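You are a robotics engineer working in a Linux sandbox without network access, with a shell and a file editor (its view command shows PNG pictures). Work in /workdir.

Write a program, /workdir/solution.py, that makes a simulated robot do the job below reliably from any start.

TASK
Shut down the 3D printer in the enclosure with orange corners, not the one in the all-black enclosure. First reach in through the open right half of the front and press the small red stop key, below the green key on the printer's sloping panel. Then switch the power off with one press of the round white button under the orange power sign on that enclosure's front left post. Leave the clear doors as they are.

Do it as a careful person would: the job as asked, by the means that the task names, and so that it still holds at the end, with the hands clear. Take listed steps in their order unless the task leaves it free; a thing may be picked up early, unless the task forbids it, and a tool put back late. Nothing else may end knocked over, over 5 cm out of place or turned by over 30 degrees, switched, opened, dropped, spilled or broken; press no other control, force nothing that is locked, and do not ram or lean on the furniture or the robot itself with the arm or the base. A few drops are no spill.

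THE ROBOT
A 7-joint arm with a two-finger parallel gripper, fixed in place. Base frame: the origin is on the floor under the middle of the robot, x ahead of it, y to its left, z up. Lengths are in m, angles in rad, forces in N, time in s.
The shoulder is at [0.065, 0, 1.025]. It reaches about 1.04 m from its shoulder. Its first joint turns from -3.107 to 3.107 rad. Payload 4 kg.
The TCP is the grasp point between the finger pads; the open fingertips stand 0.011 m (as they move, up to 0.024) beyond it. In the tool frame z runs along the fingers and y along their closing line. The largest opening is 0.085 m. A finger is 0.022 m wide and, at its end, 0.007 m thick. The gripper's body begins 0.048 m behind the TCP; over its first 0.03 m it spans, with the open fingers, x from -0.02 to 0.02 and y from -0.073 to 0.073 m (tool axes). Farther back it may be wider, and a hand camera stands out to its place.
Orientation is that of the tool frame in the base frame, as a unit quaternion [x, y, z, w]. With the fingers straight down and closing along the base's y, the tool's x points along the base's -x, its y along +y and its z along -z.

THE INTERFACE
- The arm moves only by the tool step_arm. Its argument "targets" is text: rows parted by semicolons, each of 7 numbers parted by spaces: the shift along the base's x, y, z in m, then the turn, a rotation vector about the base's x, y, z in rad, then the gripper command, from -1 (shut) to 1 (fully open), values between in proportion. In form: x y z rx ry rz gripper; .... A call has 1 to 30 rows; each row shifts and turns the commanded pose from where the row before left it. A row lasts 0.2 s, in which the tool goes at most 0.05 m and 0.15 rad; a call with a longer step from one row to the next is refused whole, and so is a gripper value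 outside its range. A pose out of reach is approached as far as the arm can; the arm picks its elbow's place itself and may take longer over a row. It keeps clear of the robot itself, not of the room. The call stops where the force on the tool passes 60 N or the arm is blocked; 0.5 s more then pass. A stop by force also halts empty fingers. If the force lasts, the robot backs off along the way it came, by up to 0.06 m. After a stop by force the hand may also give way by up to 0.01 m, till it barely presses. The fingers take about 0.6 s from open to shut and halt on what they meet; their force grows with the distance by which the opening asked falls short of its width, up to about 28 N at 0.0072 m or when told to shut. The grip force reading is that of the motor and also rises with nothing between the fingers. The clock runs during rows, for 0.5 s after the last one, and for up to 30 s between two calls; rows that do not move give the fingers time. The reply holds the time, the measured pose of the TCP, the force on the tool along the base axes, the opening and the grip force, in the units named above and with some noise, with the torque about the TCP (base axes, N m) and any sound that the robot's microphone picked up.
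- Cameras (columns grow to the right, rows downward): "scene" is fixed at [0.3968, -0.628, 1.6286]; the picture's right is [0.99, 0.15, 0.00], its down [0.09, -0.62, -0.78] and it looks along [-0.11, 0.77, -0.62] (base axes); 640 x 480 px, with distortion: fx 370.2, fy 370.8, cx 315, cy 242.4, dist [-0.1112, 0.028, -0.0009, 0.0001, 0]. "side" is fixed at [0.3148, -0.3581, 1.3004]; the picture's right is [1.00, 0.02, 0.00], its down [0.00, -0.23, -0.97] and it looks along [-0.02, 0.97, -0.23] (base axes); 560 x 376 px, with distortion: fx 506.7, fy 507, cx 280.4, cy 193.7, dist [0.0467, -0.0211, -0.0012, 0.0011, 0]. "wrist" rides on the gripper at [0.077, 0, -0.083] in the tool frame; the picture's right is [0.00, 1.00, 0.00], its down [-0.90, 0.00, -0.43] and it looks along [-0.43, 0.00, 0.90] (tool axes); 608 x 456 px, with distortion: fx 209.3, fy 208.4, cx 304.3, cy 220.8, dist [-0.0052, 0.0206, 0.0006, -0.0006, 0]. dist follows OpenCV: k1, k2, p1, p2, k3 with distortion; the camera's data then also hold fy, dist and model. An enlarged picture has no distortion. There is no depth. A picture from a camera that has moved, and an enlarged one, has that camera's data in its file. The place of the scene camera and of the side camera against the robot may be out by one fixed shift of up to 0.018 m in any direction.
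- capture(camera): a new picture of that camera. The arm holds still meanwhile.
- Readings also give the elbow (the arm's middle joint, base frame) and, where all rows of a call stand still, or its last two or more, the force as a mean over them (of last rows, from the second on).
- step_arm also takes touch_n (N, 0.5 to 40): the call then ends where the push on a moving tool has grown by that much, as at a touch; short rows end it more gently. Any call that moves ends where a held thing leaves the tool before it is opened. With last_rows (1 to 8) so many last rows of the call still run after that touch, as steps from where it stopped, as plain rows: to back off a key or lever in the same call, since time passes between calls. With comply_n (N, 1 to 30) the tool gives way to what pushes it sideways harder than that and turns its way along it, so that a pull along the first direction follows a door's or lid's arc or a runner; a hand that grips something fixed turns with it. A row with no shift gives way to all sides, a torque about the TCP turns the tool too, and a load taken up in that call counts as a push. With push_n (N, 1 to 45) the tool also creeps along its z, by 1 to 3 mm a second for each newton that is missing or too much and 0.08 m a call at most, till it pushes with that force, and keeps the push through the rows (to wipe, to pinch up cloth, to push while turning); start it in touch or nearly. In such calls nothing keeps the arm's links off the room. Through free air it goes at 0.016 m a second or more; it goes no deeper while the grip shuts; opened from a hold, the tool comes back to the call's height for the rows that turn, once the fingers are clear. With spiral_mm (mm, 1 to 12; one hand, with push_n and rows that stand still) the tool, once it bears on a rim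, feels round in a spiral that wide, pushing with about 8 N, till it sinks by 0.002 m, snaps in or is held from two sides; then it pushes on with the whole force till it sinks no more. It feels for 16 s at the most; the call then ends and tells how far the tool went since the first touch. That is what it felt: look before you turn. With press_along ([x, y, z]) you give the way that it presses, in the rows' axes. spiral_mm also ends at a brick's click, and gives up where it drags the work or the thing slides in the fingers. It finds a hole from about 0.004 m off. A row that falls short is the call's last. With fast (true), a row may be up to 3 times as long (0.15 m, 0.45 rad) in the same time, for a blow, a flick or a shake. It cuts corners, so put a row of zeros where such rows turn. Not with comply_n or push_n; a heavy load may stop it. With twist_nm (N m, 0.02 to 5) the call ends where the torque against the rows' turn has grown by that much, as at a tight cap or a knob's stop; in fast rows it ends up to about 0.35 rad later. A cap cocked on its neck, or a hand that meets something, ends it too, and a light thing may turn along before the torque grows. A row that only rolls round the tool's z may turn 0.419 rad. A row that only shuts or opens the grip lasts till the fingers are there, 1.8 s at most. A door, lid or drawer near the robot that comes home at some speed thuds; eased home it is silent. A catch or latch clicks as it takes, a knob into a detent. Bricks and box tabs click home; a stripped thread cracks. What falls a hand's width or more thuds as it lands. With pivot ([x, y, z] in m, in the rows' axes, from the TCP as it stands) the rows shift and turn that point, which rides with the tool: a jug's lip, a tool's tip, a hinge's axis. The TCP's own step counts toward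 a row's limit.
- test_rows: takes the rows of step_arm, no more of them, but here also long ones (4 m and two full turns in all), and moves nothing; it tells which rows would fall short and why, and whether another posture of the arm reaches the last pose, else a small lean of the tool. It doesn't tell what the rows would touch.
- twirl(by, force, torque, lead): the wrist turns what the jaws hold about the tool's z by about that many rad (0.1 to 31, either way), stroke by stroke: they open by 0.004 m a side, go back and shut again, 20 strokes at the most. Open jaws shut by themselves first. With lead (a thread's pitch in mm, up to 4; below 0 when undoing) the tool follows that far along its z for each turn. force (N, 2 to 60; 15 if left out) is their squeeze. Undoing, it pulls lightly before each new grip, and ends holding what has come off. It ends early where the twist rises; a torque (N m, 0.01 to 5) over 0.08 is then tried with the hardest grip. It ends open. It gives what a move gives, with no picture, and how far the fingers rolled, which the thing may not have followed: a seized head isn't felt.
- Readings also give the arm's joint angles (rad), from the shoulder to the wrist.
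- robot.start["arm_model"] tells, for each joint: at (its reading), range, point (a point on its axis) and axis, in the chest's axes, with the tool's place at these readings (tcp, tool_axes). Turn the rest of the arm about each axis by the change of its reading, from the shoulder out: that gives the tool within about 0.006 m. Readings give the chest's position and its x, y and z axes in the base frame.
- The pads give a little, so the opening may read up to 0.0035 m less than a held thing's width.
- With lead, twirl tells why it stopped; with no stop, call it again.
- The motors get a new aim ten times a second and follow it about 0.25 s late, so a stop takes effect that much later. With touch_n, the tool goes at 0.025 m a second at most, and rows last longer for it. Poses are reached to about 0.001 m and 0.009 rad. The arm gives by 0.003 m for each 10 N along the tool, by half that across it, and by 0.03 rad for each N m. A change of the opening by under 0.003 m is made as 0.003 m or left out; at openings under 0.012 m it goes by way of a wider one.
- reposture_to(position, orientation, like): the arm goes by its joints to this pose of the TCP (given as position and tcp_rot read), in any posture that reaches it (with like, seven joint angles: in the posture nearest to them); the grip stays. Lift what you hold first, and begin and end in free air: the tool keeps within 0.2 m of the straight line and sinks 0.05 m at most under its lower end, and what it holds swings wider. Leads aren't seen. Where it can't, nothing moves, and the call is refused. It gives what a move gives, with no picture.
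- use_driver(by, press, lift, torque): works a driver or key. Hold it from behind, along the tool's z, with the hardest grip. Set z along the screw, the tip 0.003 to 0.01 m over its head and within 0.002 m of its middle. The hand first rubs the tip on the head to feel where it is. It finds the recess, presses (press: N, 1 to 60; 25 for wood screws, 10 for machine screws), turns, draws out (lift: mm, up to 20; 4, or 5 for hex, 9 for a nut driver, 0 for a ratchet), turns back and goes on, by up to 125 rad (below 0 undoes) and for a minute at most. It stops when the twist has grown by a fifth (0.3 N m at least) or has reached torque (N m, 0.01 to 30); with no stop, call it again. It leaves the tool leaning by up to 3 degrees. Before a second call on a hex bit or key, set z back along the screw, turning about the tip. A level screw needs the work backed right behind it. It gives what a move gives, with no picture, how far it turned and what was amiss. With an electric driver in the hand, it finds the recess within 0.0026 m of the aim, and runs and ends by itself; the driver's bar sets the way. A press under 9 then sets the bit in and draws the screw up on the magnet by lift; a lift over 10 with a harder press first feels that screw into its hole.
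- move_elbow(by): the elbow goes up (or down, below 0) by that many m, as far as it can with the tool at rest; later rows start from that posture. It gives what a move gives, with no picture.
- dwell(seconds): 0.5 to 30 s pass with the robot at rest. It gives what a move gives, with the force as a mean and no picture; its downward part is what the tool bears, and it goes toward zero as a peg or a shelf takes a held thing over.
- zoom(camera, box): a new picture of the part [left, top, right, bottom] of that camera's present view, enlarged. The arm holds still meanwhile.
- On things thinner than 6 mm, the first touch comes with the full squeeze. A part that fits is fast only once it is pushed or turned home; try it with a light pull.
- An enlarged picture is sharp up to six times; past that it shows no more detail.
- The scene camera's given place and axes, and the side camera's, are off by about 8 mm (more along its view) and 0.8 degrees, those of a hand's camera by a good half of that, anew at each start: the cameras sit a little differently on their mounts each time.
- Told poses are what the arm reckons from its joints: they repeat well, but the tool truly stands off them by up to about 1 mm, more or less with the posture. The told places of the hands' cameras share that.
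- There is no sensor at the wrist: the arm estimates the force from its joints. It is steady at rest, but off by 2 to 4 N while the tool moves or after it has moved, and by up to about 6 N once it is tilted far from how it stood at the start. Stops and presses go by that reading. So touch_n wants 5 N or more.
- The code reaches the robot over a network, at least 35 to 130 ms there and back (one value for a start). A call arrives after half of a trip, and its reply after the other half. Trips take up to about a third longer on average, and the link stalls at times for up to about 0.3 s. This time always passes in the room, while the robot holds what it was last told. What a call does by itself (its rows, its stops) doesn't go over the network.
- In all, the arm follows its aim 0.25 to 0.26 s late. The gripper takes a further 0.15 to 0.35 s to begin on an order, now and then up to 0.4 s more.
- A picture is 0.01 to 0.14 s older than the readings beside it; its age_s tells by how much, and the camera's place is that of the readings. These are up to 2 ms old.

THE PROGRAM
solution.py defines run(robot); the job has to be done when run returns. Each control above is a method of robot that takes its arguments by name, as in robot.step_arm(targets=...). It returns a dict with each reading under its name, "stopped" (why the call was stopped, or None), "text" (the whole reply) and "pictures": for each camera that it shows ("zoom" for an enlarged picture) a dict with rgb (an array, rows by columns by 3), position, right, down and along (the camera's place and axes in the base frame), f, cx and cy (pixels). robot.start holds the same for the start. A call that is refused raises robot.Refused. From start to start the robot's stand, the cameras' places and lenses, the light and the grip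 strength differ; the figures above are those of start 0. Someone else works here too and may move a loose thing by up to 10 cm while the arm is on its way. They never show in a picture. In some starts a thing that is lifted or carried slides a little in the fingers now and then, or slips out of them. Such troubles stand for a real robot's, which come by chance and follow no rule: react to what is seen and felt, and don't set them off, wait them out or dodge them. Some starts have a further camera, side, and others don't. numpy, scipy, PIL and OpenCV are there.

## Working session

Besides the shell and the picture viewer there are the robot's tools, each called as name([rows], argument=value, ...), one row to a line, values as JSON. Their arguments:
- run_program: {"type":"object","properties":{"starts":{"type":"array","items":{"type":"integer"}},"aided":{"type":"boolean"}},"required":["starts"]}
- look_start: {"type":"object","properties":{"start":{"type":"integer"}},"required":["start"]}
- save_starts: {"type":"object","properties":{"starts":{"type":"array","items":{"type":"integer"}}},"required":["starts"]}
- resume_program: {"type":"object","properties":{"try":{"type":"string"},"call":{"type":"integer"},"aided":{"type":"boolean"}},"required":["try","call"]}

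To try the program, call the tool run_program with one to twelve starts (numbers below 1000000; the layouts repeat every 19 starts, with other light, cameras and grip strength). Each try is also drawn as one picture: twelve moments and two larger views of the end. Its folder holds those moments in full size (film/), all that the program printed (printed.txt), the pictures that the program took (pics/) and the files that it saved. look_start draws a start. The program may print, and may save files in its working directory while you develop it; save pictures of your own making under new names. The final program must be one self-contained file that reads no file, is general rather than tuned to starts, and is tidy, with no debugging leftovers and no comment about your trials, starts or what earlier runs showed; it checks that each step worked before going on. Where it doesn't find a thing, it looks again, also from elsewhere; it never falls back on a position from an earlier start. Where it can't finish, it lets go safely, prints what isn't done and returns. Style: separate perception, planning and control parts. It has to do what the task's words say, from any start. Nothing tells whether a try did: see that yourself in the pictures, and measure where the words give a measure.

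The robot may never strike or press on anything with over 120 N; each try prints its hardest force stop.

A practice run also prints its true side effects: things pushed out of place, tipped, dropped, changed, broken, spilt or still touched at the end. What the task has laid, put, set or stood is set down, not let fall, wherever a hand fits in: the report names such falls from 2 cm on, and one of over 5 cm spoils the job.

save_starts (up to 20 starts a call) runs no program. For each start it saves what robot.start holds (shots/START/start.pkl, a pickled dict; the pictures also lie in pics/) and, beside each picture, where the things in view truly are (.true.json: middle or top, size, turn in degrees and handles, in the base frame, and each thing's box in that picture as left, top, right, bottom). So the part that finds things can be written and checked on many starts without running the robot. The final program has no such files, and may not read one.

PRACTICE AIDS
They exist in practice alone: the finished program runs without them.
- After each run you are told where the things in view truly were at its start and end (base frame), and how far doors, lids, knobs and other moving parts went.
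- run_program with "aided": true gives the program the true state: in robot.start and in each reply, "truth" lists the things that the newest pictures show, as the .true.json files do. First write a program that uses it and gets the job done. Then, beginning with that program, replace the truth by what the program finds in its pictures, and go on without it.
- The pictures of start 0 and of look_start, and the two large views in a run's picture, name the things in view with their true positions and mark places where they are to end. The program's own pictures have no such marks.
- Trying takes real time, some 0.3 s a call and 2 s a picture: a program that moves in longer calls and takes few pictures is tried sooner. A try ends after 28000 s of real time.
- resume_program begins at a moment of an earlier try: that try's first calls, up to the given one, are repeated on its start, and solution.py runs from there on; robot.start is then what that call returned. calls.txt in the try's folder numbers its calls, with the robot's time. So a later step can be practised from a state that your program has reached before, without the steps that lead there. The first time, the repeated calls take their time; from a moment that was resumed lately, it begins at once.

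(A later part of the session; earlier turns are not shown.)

View /tmp/scene0.png

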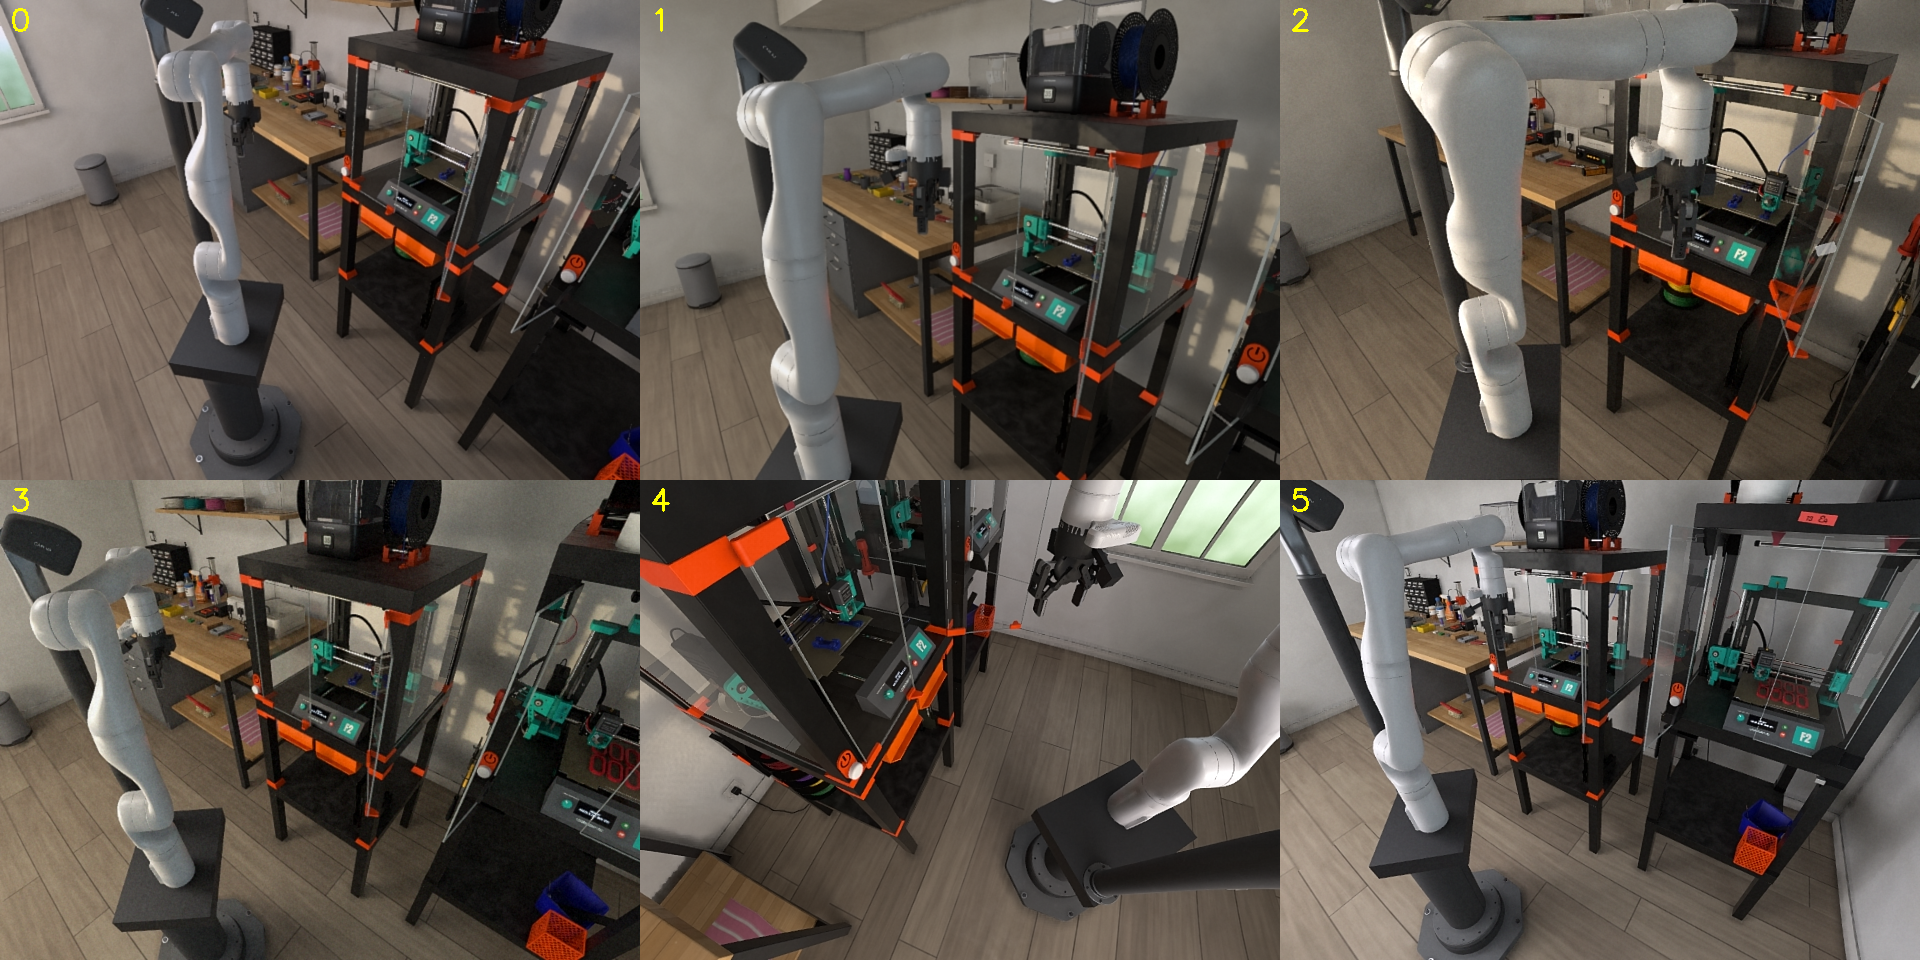

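View /tmp/scene1.png

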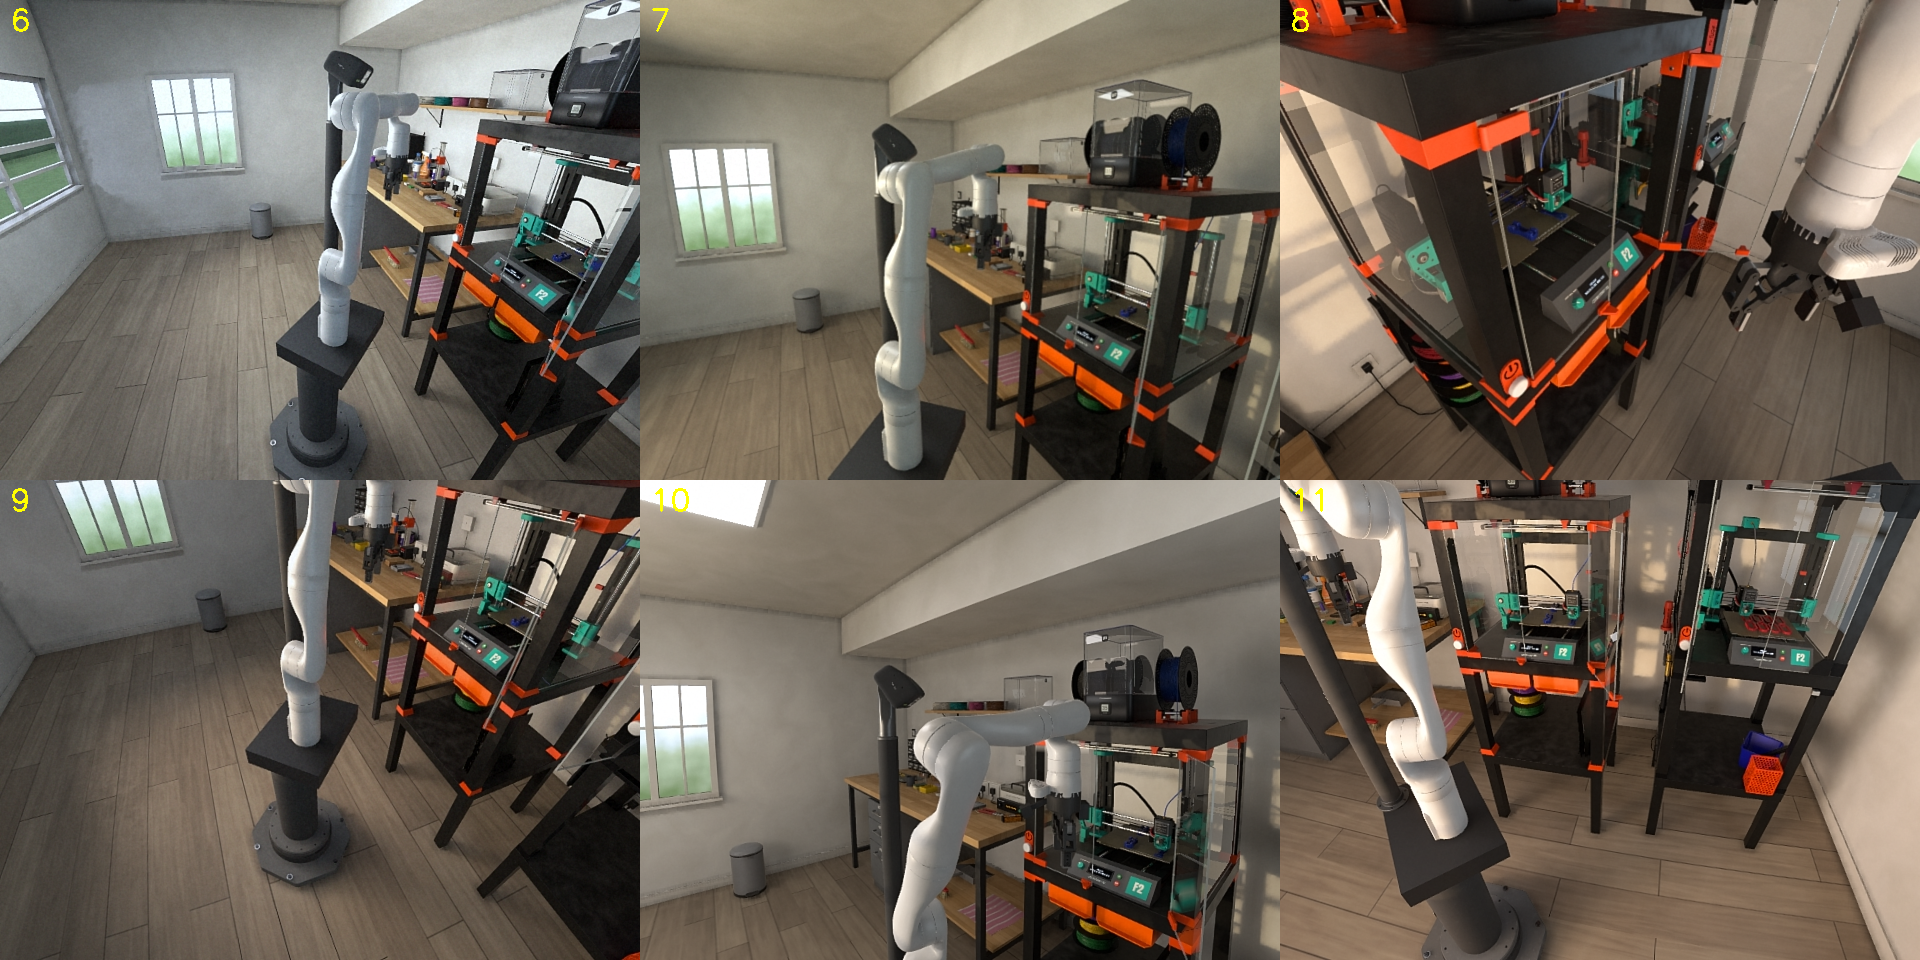

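View /tmp/scene2.png

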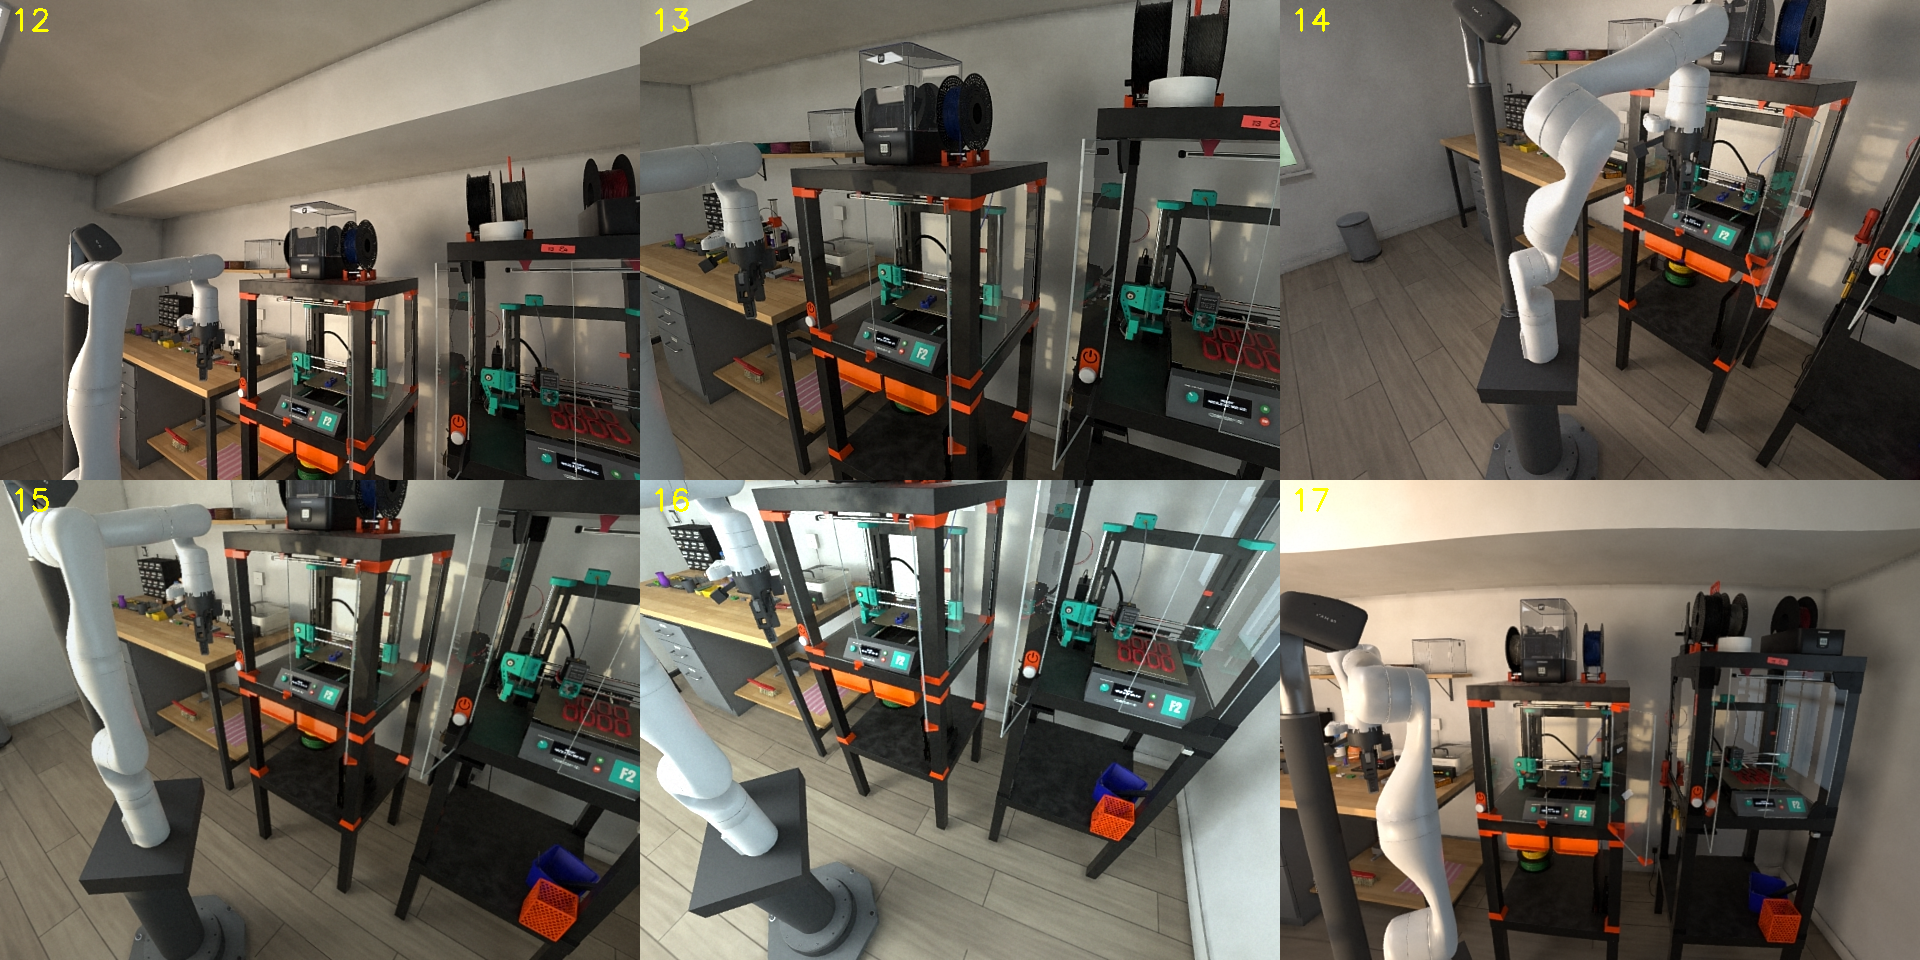

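View /tmp/side0.png

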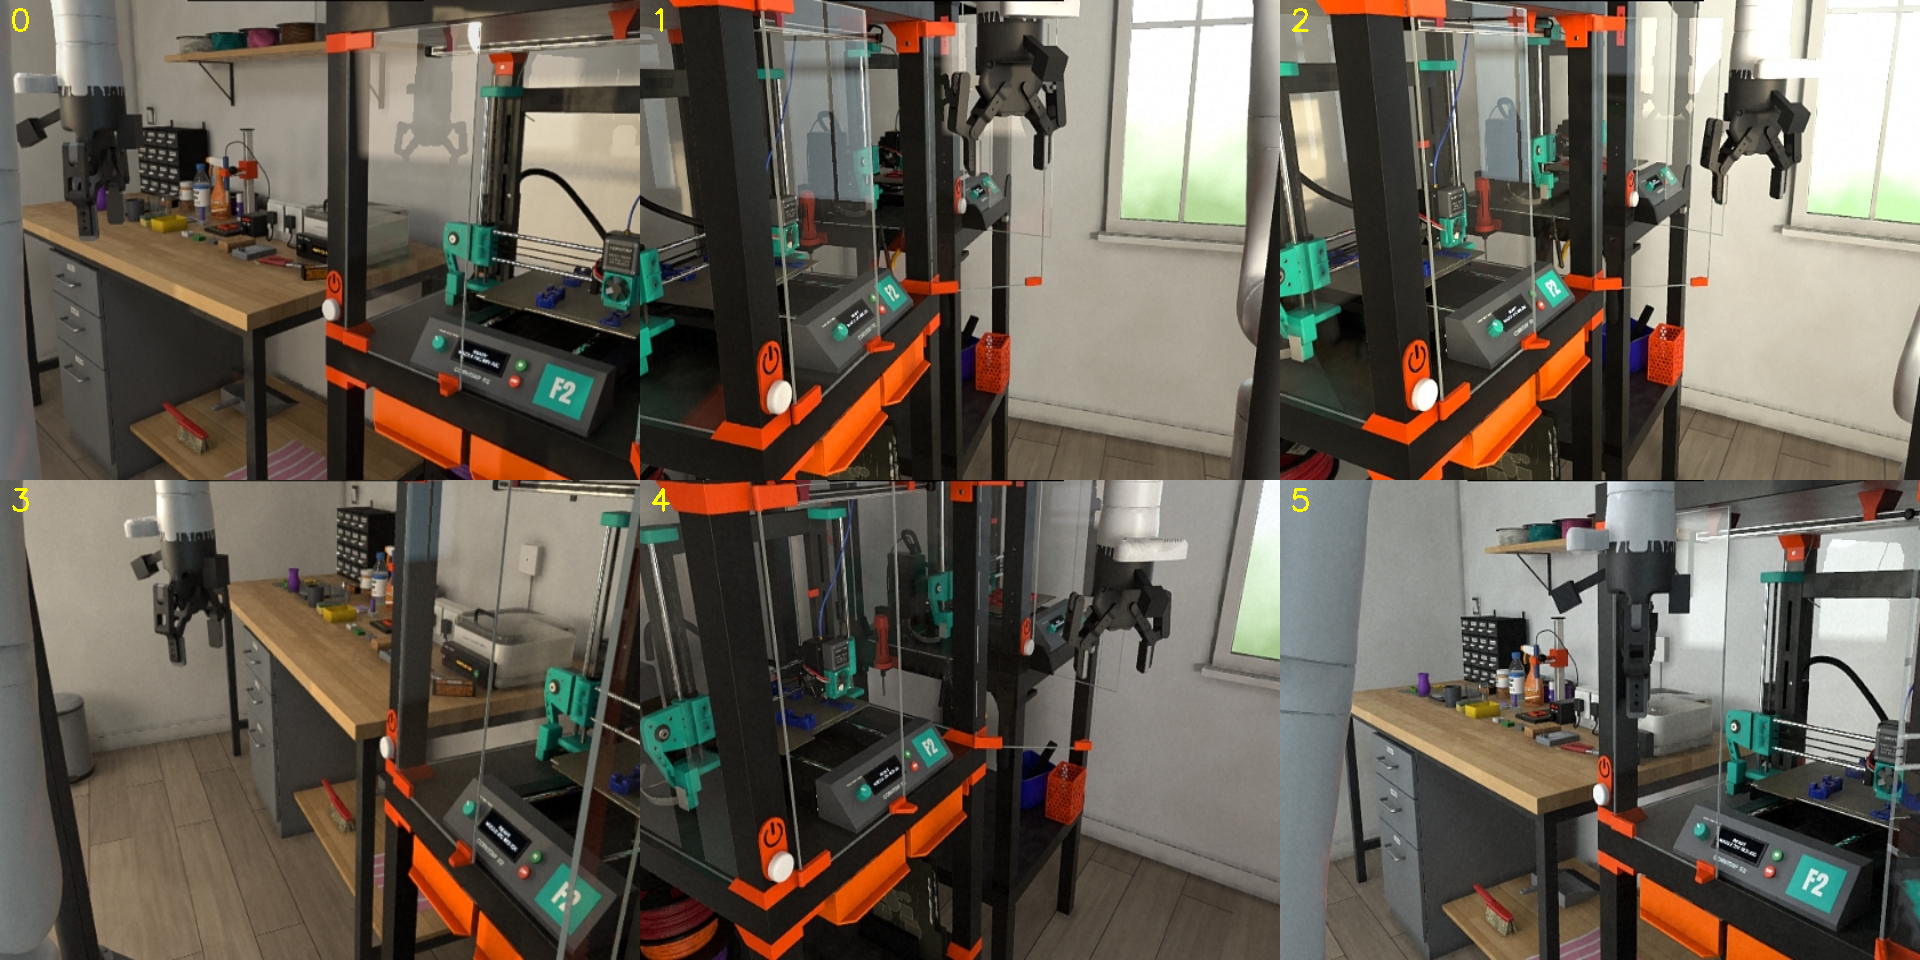

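View /tmp/wrist0.png

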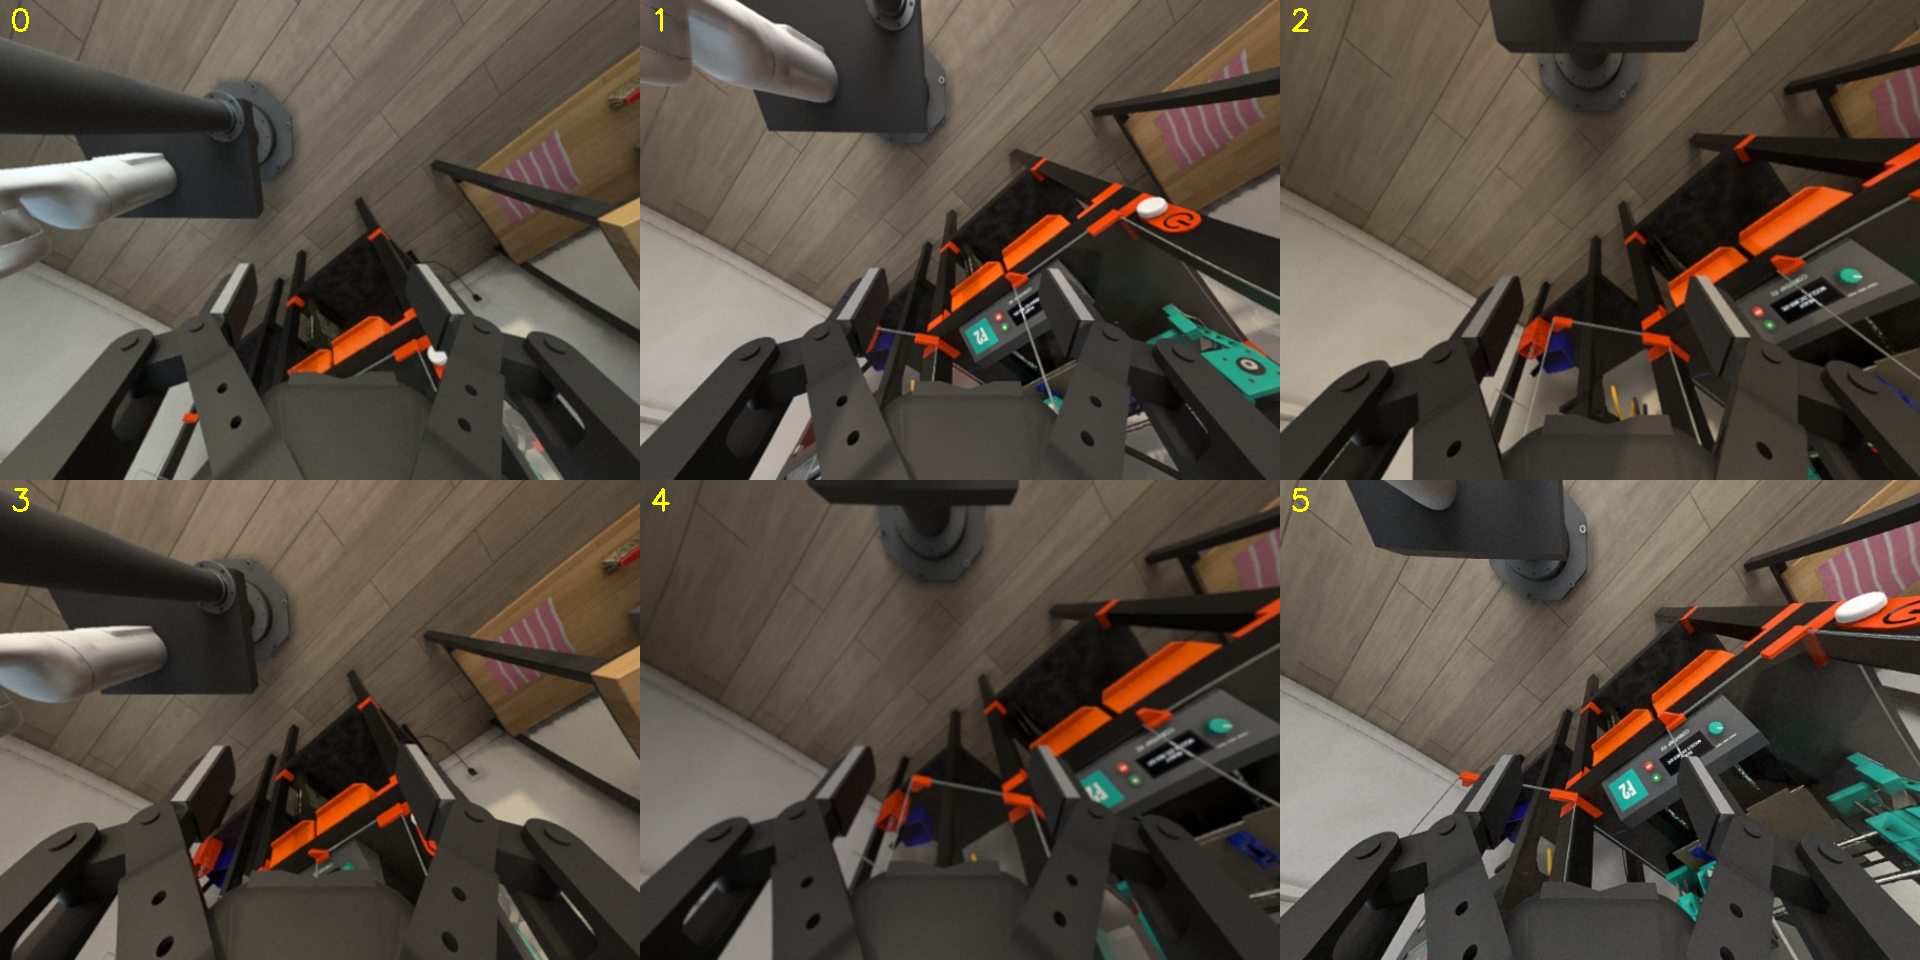

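```bash
cd /workdir; python3 -c "
import json,glob,numpy as np
seen={}
for s in range(19):
    T={}
    for f in glob.glob(f'shots/{s}/pics/*.true.json'):
        for x in json.load(open(f))['things']: T[x['name']]=x
    k=np.array(T['orange enclosure printer stop key']['centre'])
    u=np.array([1,-1,0])/2**.5; v=np.array([1,1,0])/2**.5
    for n,x in T.items():
        if n not in seen:
            seen[n]=1
            f=lambda p:np.round([(np.array(p)-k)@u,(np.array(p)-k)@v,p[2]],3)
            print(s,n,f(x['centre']) if 'centre' in x else None,[f(h) for h in x.get('handles',[])],f(x['pivot']) if 'pivot' in x else None,{a:b for a,b in x.items() if a not in('name','centre','handles','pivot','box')})
"
```

```text
0 orange enclosure printer stop key [0.    0.    0.958] [array([ 0.   , -0.001,  0.959])] None {'moves': 'slides', 'axis': [0.52, 0.52, -0.68], 'now': -0.0, 'shut_open': [0.0, 0.002]}
0 orange enclosure power button [-0.315 -0.031  0.979] [array([-0.315, -0.037,  0.979])] None {'moves': 'slides', 'axis': [0.71, 0.71, 0.0], 'now': -0.0, 'shut_open': [0.0, 0.003]}
0 orange enclosure left door [-0.177 -0.027  1.146] [array([-0.076, -0.046,  0.936])] [-0.284 -0.027  0.93 ] {'moves': 'turns', 'axis': [0.0, 0.0, -1.0], 'now': 0.0, 'shut_open': [0.0, 130.0]}
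1 orange enclosure printer dial [-0.122  0.006  0.969] [array([-0.122,  0.004,  0.971])] [-0.122  0.011  0.965] {'moves': 'turns', 'axis': [0.52, 0.52, -0.68], 'now': -50.0, 'shut_open': [-50.0, 50.0]}
1 orange enclosure printer start key [0.    0.016 0.974] [array([0.001, 0.013, 0.976])] None {'moves': 'slides', 'axis': [0.52, 0.52, -0.68], 'now': -0.0, 'shut_open': [0.0, 0.002]}
1 orange enclosure right door [ 0.214 -0.119  1.146] [array([ 0.282, -0.196,  0.936])] [ 0.158 -0.027  0.93 ] {'moves': 'turns', 'axis': [0.0, 0.0, 1.0], 'now': 121.0, 'shut_open': [0.0, 130.0]}
2 orange enclosure light key [0.114 0.043 1.347] [array([0.114, 0.042, 1.347])] None {'moves': 'slides', 'axis': [0.71, 0.71, 0.0], 'now': -0.0, 'shut_open': [0.0, 0.002]}
5 orange nozzle drawer [-0.143  0.062  0.84 ] [array([-0.143, -0.034,  0.829])] None {'moves': 'slides', 'axis': [-0.71, -0.71, 0.0], 'now': 0.0, 'shut_open': [0.0, 0.16]}
5 orange tool drawer [0.035 0.062 0.84 ] [array([ 0.035, -0.034,  0.829])] None {'moves': 'slides', 'axis': [-0.71, -0.71, 0.0], 'now': 0.0, 'shut_open': [0.0, 0.16]}
5 blue cable clamp [-0.054  0.217  1.005] [] None {'size': [0.025, 0.07, 0.019], 'yaw': -37.0, 'tilt': 0, 'foot_top_z': [0.995, 1.014]}
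5 orange enclosure print head [0.04  0.237 1.062] [] None {'moves': 'slides', 'axis': [0.71, -0.71, 0.0], 'now': 0.078, 'shut_open': [-0.11, 0.11]}
5 unfinished blue print [0.045 0.214 0.998] [] None {'size': [0.025, 0.07, 0.005], 'yaw': -40.0, 'tilt': 0, 'foot_top_z': [0.995, 1.0]}
5 filament feed tube [0.101 0.234 1.242] [] None {'corners': [[0.699, 0.517, 1.114], [0.699, 0.517, 1.114], [0.776, 0.427, 1.373], [0.776, 0.427, 1.373]], 'top_z': 1.373}
18 black enclosure left door [ 0.473 -0.078  1.23 ] [array([ 0.455, -0.188,  1.174])] [0.488 0.018 0.969] {'moves': 'turns', 'axis': [0.0, 0.0, -1.0], 'now': 99.0, 'shut_open': [0.0, 130.0]}
```

```bash
cd /workdir; cat > solution.py <<'EOF'
import numpy as np, pickle
from scipy.spatial.transform import Rotation as Rot

def tool_axes(v, pitch):
    z = np.array([v[0]*np.cos(pitch), v[1]*np.cos(pitch), -np.sin(pitch)])
    x = -np.array([v[0]*np.sin(pitch), v[1]*np.sin(pitch), np.cos(pitch)])
    return np.column_stack([x, np.cross(z, x), z])

class Arm:
    def __init__(s, robot):
        s.r = robot; s.last = robot.start
    @property
    def p(s): return np.array(s.last['position'])
    @property
    def R(s): return Rot.from_quat(s.last['tcp_rot']).as_matrix()
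    def rows(s, p, R, g, step=0.03):
        d = p - s.p; w = Rot.from_matrix(R @ s.R.T).as_rotvec()
        n = max(1, int(np.ceil(max(np.linalg.norm(d)/step, np.linalg.norm(w)/0.1))))
        return ';'.join([' '.join('%.5f' % a for a in [*(d/n), *(w/n), g])]*n)
    def go(s, p, R, g=-1, step=0.03, **k):
        t = s.rows(p, R, g, step)
        print('TEST', s.r.test_rows(targets=t)['text'])
        s.last = s.r.step_arm(targets=t, **k)
        print('GO', np.round(p, 4), k, list(s.last.get('pictures', {})), '\n', s.last['text'], '\n', list(s.last))
        return s.last

def proj(pic, P):
    d = P - pic['position']
    return np.array([pic['cx'] + pic['f']*(d@pic['right'])/(d@pic['along']), pic['cy'] + pic['f']*(d@pic['down'])/(d@pic['along'])])

def run(robot):
    T = {t['name']: t for t in robot.start['truth']}
    key = np.array(T['orange enclosure printer stop key']['handles'][0])
    ax = np.array(T['orange enclosure printer stop key']['axis']); ax /= np.linalg.norm(ax)
    but = np.array(T['orange enclosure power button']['handles'][0])
    v = np.array([ax[0], ax[1], 0]); v /= np.linalg.norm(v); u = np.array([v[1], -v[0], 0]); up = np.array([0, 0, 1.])
    log = []
    def look(cam, *pts, half=50):
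        r = robot.capture(camera=cam); pic = r['pictures'][cam]; log.append(r)
        for P in pts:
            c = proj(pic, P)
            z = robot.zoom(camera=cam, box=[int(c[0]-half), int(c[1]-half*.75), int(c[0]+half), int(c[1]+half*.75)])
            log.append(z)
            print('ZOOM', z['text'], {a: (b.shape if a == 'rgb' else b) for a, b in z['pictures']['zoom'].items()})
    look('scene', key, but)
    a = Arm(robot)
    R = tool_axes(v, np.arcsin(-ax[2]))
    a.go(key - 0.26*v - 0.12*u + 0.19*up, R)
    look('wrist', key, but)
    a.go(key - 0.12*ax, R)
    look('wrist', key)
    s = np.cross(u, ax); s *= np.sign(s[2])
    a.go(key - 0.05*ax - 0.003*s, R)
    look('wrist', key, a.p + 0.02*ax)
    a.go(key - 0.015*ax - 0.003*s, R, step=0.002, touch_n=8)
    print(robot.dwell(seconds=0.5)['text'])
    look('wrist', key)
    look('side', key)
    a.go(key - 0.12*ax, R)
    look('wrist', key)
    a.go(key - 0.2*v + 0.12*up, R)
    R2 = tool_axes(v, 0.3)
    a.go(but - 0.15*v + 0.03*up, R2)
    look('wrist', but)
    a.go(but - 0.05*v + 0.007*up, R2)
    look('wrist', but)
    a.go(but - 0.012*v + 0.007*up, R2, step=0.002, touch_n=8)
    print(robot.dwell(seconds=0.5)['text'])
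    look('side', but)
    a.go(but - 0.12*v + 0.007*up, R2)
    a.go(key - 0.26*v - 0.12*u + 0.19*up, R)
    look('wrist', key, but)
    pickle.dump(log, open('log.pkl', 'wb'))
EOF
```

```text
(no output)
```

run_program(starts=[0], aided=true)

```text
start 0: the program ran to its end; ended at 36 s after 50 calls; force stops 0; side effects: none; picture: runs/002_start0/film.png
truly, at the start (base frame, m): orange enclosure printer stop key middle [0.572, 0.377, 0.958], slid to -0.0 (shut 0.0, open 0.002); orange enclosure power button middle [0.327, 0.578, 0.979], slid to -0.0 (shut 0.0, open 0.003); orange enclosure left door middle [0.428, 0.483, 1.146], turned to 0.0 degrees (shut 0.0, open 130.0)
truly, at the end (base frame, m): orange enclosure printer stop key middle [0.572, 0.377, 0.958], slid to -0.0 (shut 0.0, open 0.002); orange enclosure power button middle [0.327, 0.578, 0.979], slid to -0.0 (shut 0.0, open 0.003); orange enclosure left door middle [0.428, 0.483, 1.146], turned to 0.0 degrees (shut 0.0, open 130.0); orange enclosure printer dial middle [0.49, 0.467, 0.969], turned to -50.0 degrees (shut -50.0, open 50.0); orange enclosure printer start key middle [0.583, 0.388, 0.974], slid to -0.0 (shut 0.0, open 0.002); orange enclosure right door middle [0.639, 0.142, 1.146], turned to 121.0 degrees (shut 0.0, open 130.0); orange nozzle drawer middle [0.515, 0.522, 0.84], slid to 0.0 (shut 0.0, open 0.16)
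truly, parts that move: orange enclosure printer stop key slides from 0 (shut) to 2 (open) mm: -0 at the start, -0 to 1.2 on the way, -0 at the end; orange enclosure power button slides from 0 (shut) to 3 (open) mm: -0 at the start, -0 to 2.4 on the way, -0 at the end; orange enclosure left door turns from 0 (shut) to 130 (open) degrees: 0 at the start, 0 to 0 on the way, 0 at the end; orange enclosure printer start key slides from 0 (shut) to 2 (open) mm: -0 at the start, -0 to -0 on the way, -0 at the end; orange enclosure printer dial turns from -50 (shut) to 50 (open) degrees: -50 at the start, -50 to -50 on the way, -50 at the end; orange enclosure right door turns from 0 (shut) to 130 (open) degrees: 121 at the start, 121 to 121 on the way, 121 at the end; orange tool drawer slides from 0 (shut) to 160 (open) mm: 0 at the start, 0 to 0 on the way, 0 at the end; orange nozzle drawer slides from 0 (shut) to 160 (open) mm: 0 at the start, 0 to 0 on the way, 0 at the end
.159, 2.363, 1.487, 0.738]
elbow: [0.2817, 0.2278, 1.3012]
chest position: [-0.0, -0.0, 1.0247]
chest axes: [[1.0, 0.0, 0.0], [0.0, 1.0, 0.0], [0.0, 0.0, 1.0]]
ZOOM 5.01 times; it has an f, cx and cy of its own {'position': array([ 0.3148, -0.3581,  1.3004]), 'right': array([0.9998, 0.0198, 0.    ]), 'down': array([ 0.0045, -0.2258, -0.9742]), 'along': array([-0.0192,  0.974 , -0.2258]), 'f': 2538.9, 'cx': 211.9, 'cy': -76.6, 'age_s': 0.125, 'rgb': (375, 560, 3)}
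TEST every row is in reach
GO [0.2381 0.4881 0.986 ] {} [] 
 clock: 32.2
position: [0.2394, 0.4881, 0.987]
tcp_rot: [-0.306, 0.744, 0.229, 0.547]
ft_force: [-0.1, -2.7, 3.1]
moment: [0.1, 0.47, -0.05]
opening: 0.0
grip_force: 22.4
joint angles: [0.983, 0.822, -1.0, 2.372, 2.166, 1.707, 0.548]
elbow: [0.2359, 0.2489, 1.315]
joints allow a turn about the tool's z of: [3.84, -2.793]
chest position: [-0.0, -0.0, 1.0247]
chest axes: [[1.0, 0.0, 0.0], [0.0, 1.0, 0.0], [0.0, 0.0, 1.0]] 
 ['stopped', 'text', 'clock', 'position', 'tcp_rot', 'ft_force', 'moment', 'opening', 'grip_force', 'joint angles', 'elbow', "joints allow a turn about the tool's z of", 'chest position', 'chest axes', 'truth', 'pictures']
TEST every row is in reach
GO [0.3023 0.277  1.149 ] {} [] 
 clock: 35.3
position: [0.3016, 0.2769, 1.1482]
tcp_rot: [-0.352, 0.846, 0.151, 0.371]
ft_force: [-0.6, -2.7, 2.6]
moment: [-0.02, 0.27, 0.06]
opening: 0.0
grip_force: 22.9
joint angles: [-0.51, 0.75, -2.482, 2.133, 1.23, 1.422, 1.812]
elbow: [0.3001, -0.1531, 1.3349]
joints allow a turn about the tool's z of: [5.934, -1.396]
chest position: [-0.0, -0.0, 1.0247]
chest axes: [[1.0, 0.0, 0.0], [0.0, 1.0, 0.0], [0.0, 0.0, 1.0]] 
 ['stopped', 'text', 'clock', 'position', 'tcp_rot', 'ft_force', 'moment', 'opening', 'grip_force', 'joint angles', 'elbow', "joints allow a turn about the tool's z of", 'chest position', 'chest axes', 'truth', 'pictures']
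ZOOM 6.02 times; it has an f, cx and cy of its own {'position': array([0.2217, 0.1965, 1.1484]), 'right': array([-0.7069,  0.7073, -0.0045]), 'down': array([0.2069, 0.2129, 0.955 ]), 'along': array([ 0.6764,  0.6741, -0.2968]), 'f': 1260.8, 'cx': 672.6, 'cy': 446.9, 'age_s': 0.118, 'rgb': (454, 608, 3)}
ZOOM 6.02 times; it has an f, cx and cy of its own {'position': array([0.2218, 0.1965, 1.1484]), 'right': array([-0.7067,  0.7075, -0.0047]), 'down': array([0.2069, 0.213 , 0.9549]), 'along': array([ 0.6766,  0.6739, -0.2969]), 'f': 1260.8, 'cx': -349.9, 'cy': 435.1, 'age_s': 0.118, 'rgb': (454, 608, 3)}
```

```bash
cd /workdir; ls runs/002_start0 runs/002_start0/pics runs/002_start0/film; cat runs/002_start0/calls.txt | cut -c1-150; grep -v -e '^chest' -e "^ \['stopped" -e '^ZOOM' runs/002_start0/printed.txt | cut -c1-250
```

```text
runs/002_start0:
calls.txt
film
film.png
log.pkl
pics
printed.txt
solution.py

runs/002_start0/film:
00_0s.png
01_0s.png
02_0s.png
03_7s.png
04_13s.png
05_13s.png
06_23s.png
07_23s.png
08_29s.png
09_35s.png
10_35s.png
11_36s.png

runs/002_start0/pics:
000_scene.json
000_scene.png
000_side.json
000_side.png
000_wrist.json
000_wrist.png
001_scene.json
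001_scene.png
002_zoom.json
002_zoom.png
003_zoom.json
003_zoom.png
006_wrist.json
006_wrist.png
007_zoom.json
007_zoom.png
008_zoom.json
008_zoom.png
012_wrist.json
012_wrist.png
013_zoom.json
013_zoom.png
016_wrist.json
016_wrist.png
017_zoom.json
017_zoom.png
018_zoom.json
018_zoom.png
023_wrist.json
023_wrist.png
024_zoom.json
024_zoom.png
025_side.json
025_side.png
026_zoom.json
026_zoom.png
029_wrist.json
029_wrist.png
030_zoom.json
030_zoom.png
036_wrist.json
036_wrist.png
037_zoom.json
037_zoom.png
040_wrist.json
040_wrist.png
041_zoom.json
041_zoom.png
046_side.json
046_side.png
047_zoom.json
047_zoom.png
053_wrist.json
053_wrist.png
054_zoom.json
054_zoom.png
055_zoom.json
055_zoom.png
1 0.1 s capture
2 0.2 s zoom
3 0.3 s zoom
4 0.4 s test_rows
5 1.2 s step_arm
6 1.2 s capture
7 1.4 s zoom
8 1.4 s zoom
9 1.5 s test_rows
10 7.1 s step_arm
11 7.2 s capture
12 7.3 s zoom
13 7.4 s test_rows
14 8.7 s step_arm
15 8.8 s capture
16 8.9 s zoom
17 9.0 s zoom
18 9.2 s test_rows
19 13.2 s step_arm
20 14.3 s dwell
21 14.4 s capture
22 14.5 s zoom
23 14.6 s capture
24 14.7 s zoom
25 14.8 s test_rows
26 16.3 s step_arm
27 16.4 s capture
28 16.5 s zoom
29 16.6 s test_rows
30 18.1 s step_arm
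31 18.2 s test_rows
32 23.4 s step_arm
33 23.6 s capture
34 23.6 s zoom
35 23.8 s test_rows
36 25.1 s step_arm
37 25.2 s capture
38 25.3 s zoom
39 25.4 s test_rows
40 29.3 s step_arm
41 30.4 s dwell
42 30.5 s capture
43 30.6 s zoom
44 30.7 s test_rows
45 32.2 s step_arm
46 32.3 s test_rows
47 35.3 s step_arm
48 35.4 s capture
49 35.5 s zoom
50 35.6 s zoom
TEST would fall short: row 1, 2, 3, 4, 5, 6, 7, 8, 9, 10, 11, 12 (row 1: the arm would meet the robot's body; short by 0.007 m and 0.035 rad; another posture of the arm reaches the last pose)
GO [0.3023 0.277  1.149 ] {} [] 
 clock: 1.2
position: [0.0527, 0.3689, 1.1526]
tcp_rot: [-0.023, 0.999, 0.01, 0.022]
ft_force: [0.3, 0.4, 0.1]
moment: [-0.07, -0.02, -0.03]
opening: 0.0
grip_force: 22.1
joint angles: [1.635, 0.117, 0.014, 1.393, 0.042, 1.613, 1.569]
elbow: [0.0621, 0.0501, 1.4429]
out of reach, approached as far as the arm can: row 1 (row 1: the arm would meet the robot's body; short by 0.007 m and 0.035 rad)
joints allow a turn about the tool's z of: [0.349, -1.396]
TEST every row is in reach
GO [0.5087 0.3137 1.0405] {} [] 
 clock: 7.1
position: [0.5085, 0.3145, 1.0403]
tcp_rot: [-0.35, 0.847, 0.153, 0.37]
ft_force: [-1.3, -3.2, 3.4]
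moment: [0.02, 0.19, 0.05]
opening: 0.0
grip_force: 22.4
joint angles: [-0.236, 0.291, -0.89, 2.012, 0.33, 0.138, 3.082]
elbow: [0.1709, -0.0351, 1.429]
joints allow a turn about the tool's z of: [6.283, -0.873]
TEST every row is in reach
GO [0.5436 0.3486 0.9907] {} [] 
 clock: 8.7
position: [0.5437, 0.3488, 0.9897]
tcp_rot: [-0.35, 0.847, 0.153, 0.369]
ft_force: [-0.5, -3.5, 3.3]
moment: [0.01, 0.1, 0.04]
opening: 0.0
grip_force: 22.2
joint angles: [0.161, 0.408, -0.483, 1.965, 0.41, 0.003, 2.985]
elbow: [0.223, 0.0201, 1.4119]
joints allow a turn about the tool's z of: [6.283, -2.618]
TEST every row is in reach
GO [0.5618 0.3668 0.967 ] {'touch_n': 8} [] 
 clock: 13.2
position: [0.5572, 0.3623, 0.9721]
tcp_rot: [-0.35, 0.847, 0.152, 0.37]
ft_force: [-3.8, -4.0, 5.1]
moment: [0.14, 0.08, -0.09]
opening: 0.0
grip_force: 18.2
joint angles: [0.279, 0.456, -0.353, 1.936, 0.763, -0.044, 2.618]
elbow: [0.238, 0.045, 1.404]
joints allow a turn about the tool's z of: [6.283, -1.047]
heard: click
stopped in row 17: the force on the tool changed by as much as was asked; the commanded pose now lies on the row's line, as far along as the tool got 
clock: 14.3
position: [0.5572, 0.3623, 0.9722]
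tcp_rot: [-0.35, 0.847, 0.152, 0.37]
ft_force: [-3.7, -3.8, 5.3]
mean force: [-3.77, -3.92, 5.21]
moment: [0.14, 0.06, -0.08]
opening: 0.0
grip_force: 18.2
joint angles: [0.279, 0.456, -0.353, 1.936, 0.763, -0.044, 2.618]
elbow: [0.238, 0.045, 1.404]
TEST every row is in reach
GO [0.5087 0.3137 1.0405] {} [] 
 clock: 16.3
position: [0.5094, 0.3149, 1.0401]
tcp_rot: [-0.351, 0.846, 0.155, 0.371]
ft_force: [0.8, -3.2, 1.6]
moment: [0.18, 0.23, 0.13]
opening: 0.0
grip_force: 22.7
joint angles: [-0.323, 0.337, -1.018, 2.012, 0.719, 0.161, 2.716]
elbow: [0.1839, -0.05, 1.4239]
joints allow a turn about the tool's z of: [6.283, -0.873]
TEST every row is in reach
GO [0.4296 0.2346 1.079 ] {} [] 
 clock: 18.1
position: [0.4289, 0.2339, 1.0788]
tcp_rot: [-0.351, 0.846, 0.153, 0.372]
ft_force: [1.5, -1.9, 2.4]
moment: [0.14, 0.34, 0.17]
opening: 0.0
grip_force: 22.6
joint angles: [-1.257, 0.414, -1.965, 2.185, 0.703, 0.346, 2.784]
elbow: [0.0971, -0.16, 1.4129]
joints allow a turn about the tool's z of: [6.283, -0.873]
TEST every row is in reach
GO [0.2169 0.4669 1.009 ] {} [] 
 clock: 23.4
position: [0.2174, 0.4678, 1.0096]
tcp_rot: [-0.308, 0.746, 0.224, 0.547]
ft_force: [-0.8, -4.1, 2.3]
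moment: [0.17, 0.07, 0.09]
opening: 0.0
grip_force: 22.9
joint angles: [1.021, 0.744, -1.072, 2.4, 2.032, 1.719, 0.548]
elbow: [0.2141, 0.2349, 1.338]
joints allow a turn about the tool's z of: [3.665, -2.618]
TEST every row is in reach
GO [0.2876 0.5376 0.986 ] {} [] 
 clock: 25.1
position: [0.2879, 0.5375, 0.9853]
tcp_rot: [-0.308, 0.744, 0.23, 0.547]
ft_force: [-1.6, -1.2, 3.4]
moment: [-0.15, 0.13, -0.19]
opening: 0.0
grip_force: 22.5
joint angles: [0.857, 0.85, -0.962, 2.224, 2.316, 1.543, 0.689]
elbow: [0.2711, 0.2311, 1.3058]
joints allow a turn about the tool's z of: [4.189, -2.967]
TEST every row is in reach
GO [0.3145 0.5645 0.986 ] {'touch_n': 8} [] 
 clock: 29.3
position: [0.3067, 0.5568, 0.9854]
tcp_rot: [-0.309, 0.741, 0.229, 0.551]
ft_force: [-2.0, -5.2, 4.4]
moment: [-0.22, 0.31, 0.08]
opening: 0.0
grip_force: 17.6
joint angles: [0.824, 0.867, -0.946, 2.159, 2.363, 1.487, 0.738]
elbow: [0.2817, 0.2278, 1.3012]
joints allow a turn about the tool's z of: [4.538, -3.142]
heard: click
stopped in row 16: the force on the tool changed by as much as was asked; the commanded pose now lies on the row's line, as far along as the tool got 
clock: 30.4
position: [0.3067, 0.5567, 0.9854]
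tcp_rot: [-0.309, 0.741, 0.229, 0.551]
ft_force: [-1.9, -5.2, 4.3]
mean force: [-1.91, -5.17, 4.46]
moment: [-0.21, 0.29, 0.09]
opening: 0.0
grip_force: 17.5
joint angles: [0.824, 0.867, -0.946, 2.159, 2.363, 1.487, 0.738]
elbow: [0.2817, 0.2278, 1.3012]
TEST every row is in reach
GO [0.2381 0.4881 0.986 ] {} [] 
 clock: 32.2
position: [0.2394, 0.4881, 0.987]
tcp_rot: [-0.306, 0.744, 0.229, 0.547]
ft_force: [-0.1, -2.7, 3.1]
moment: [0.1, 0.47, -0.05]
opening: 0.0
grip_force: 22.4
joint angles: [0.983, 0.822, -1.0, 2.372, 2.166, 1.707, 0.548]
elbow: [0.2359, 0.2489, 1.315]
joints allow a turn about the tool's z of: [3.84, -2.793]
TEST every row is in reach
GO [0.3023 0.277  1.149 ] {} [] 
 clock: 35.3
position: [0.3016, 0.2769, 1.1482]
tcp_rot: [-0.352, 0.846, 0.151, 0.371]
ft_force: [-0.6, -2.7, 2.6]
moment: [-0.02, 0.27, 0.06]
opening: 0.0
grip_force: 22.9
joint angles: [-0.51, 0.75, -2.482, 2.133, 1.23, 1.422, 1.812]
elbow: [0.3001, -0.1531, 1.3349]
joints allow a turn about the tool's z of: [5.934, -1.396]
```

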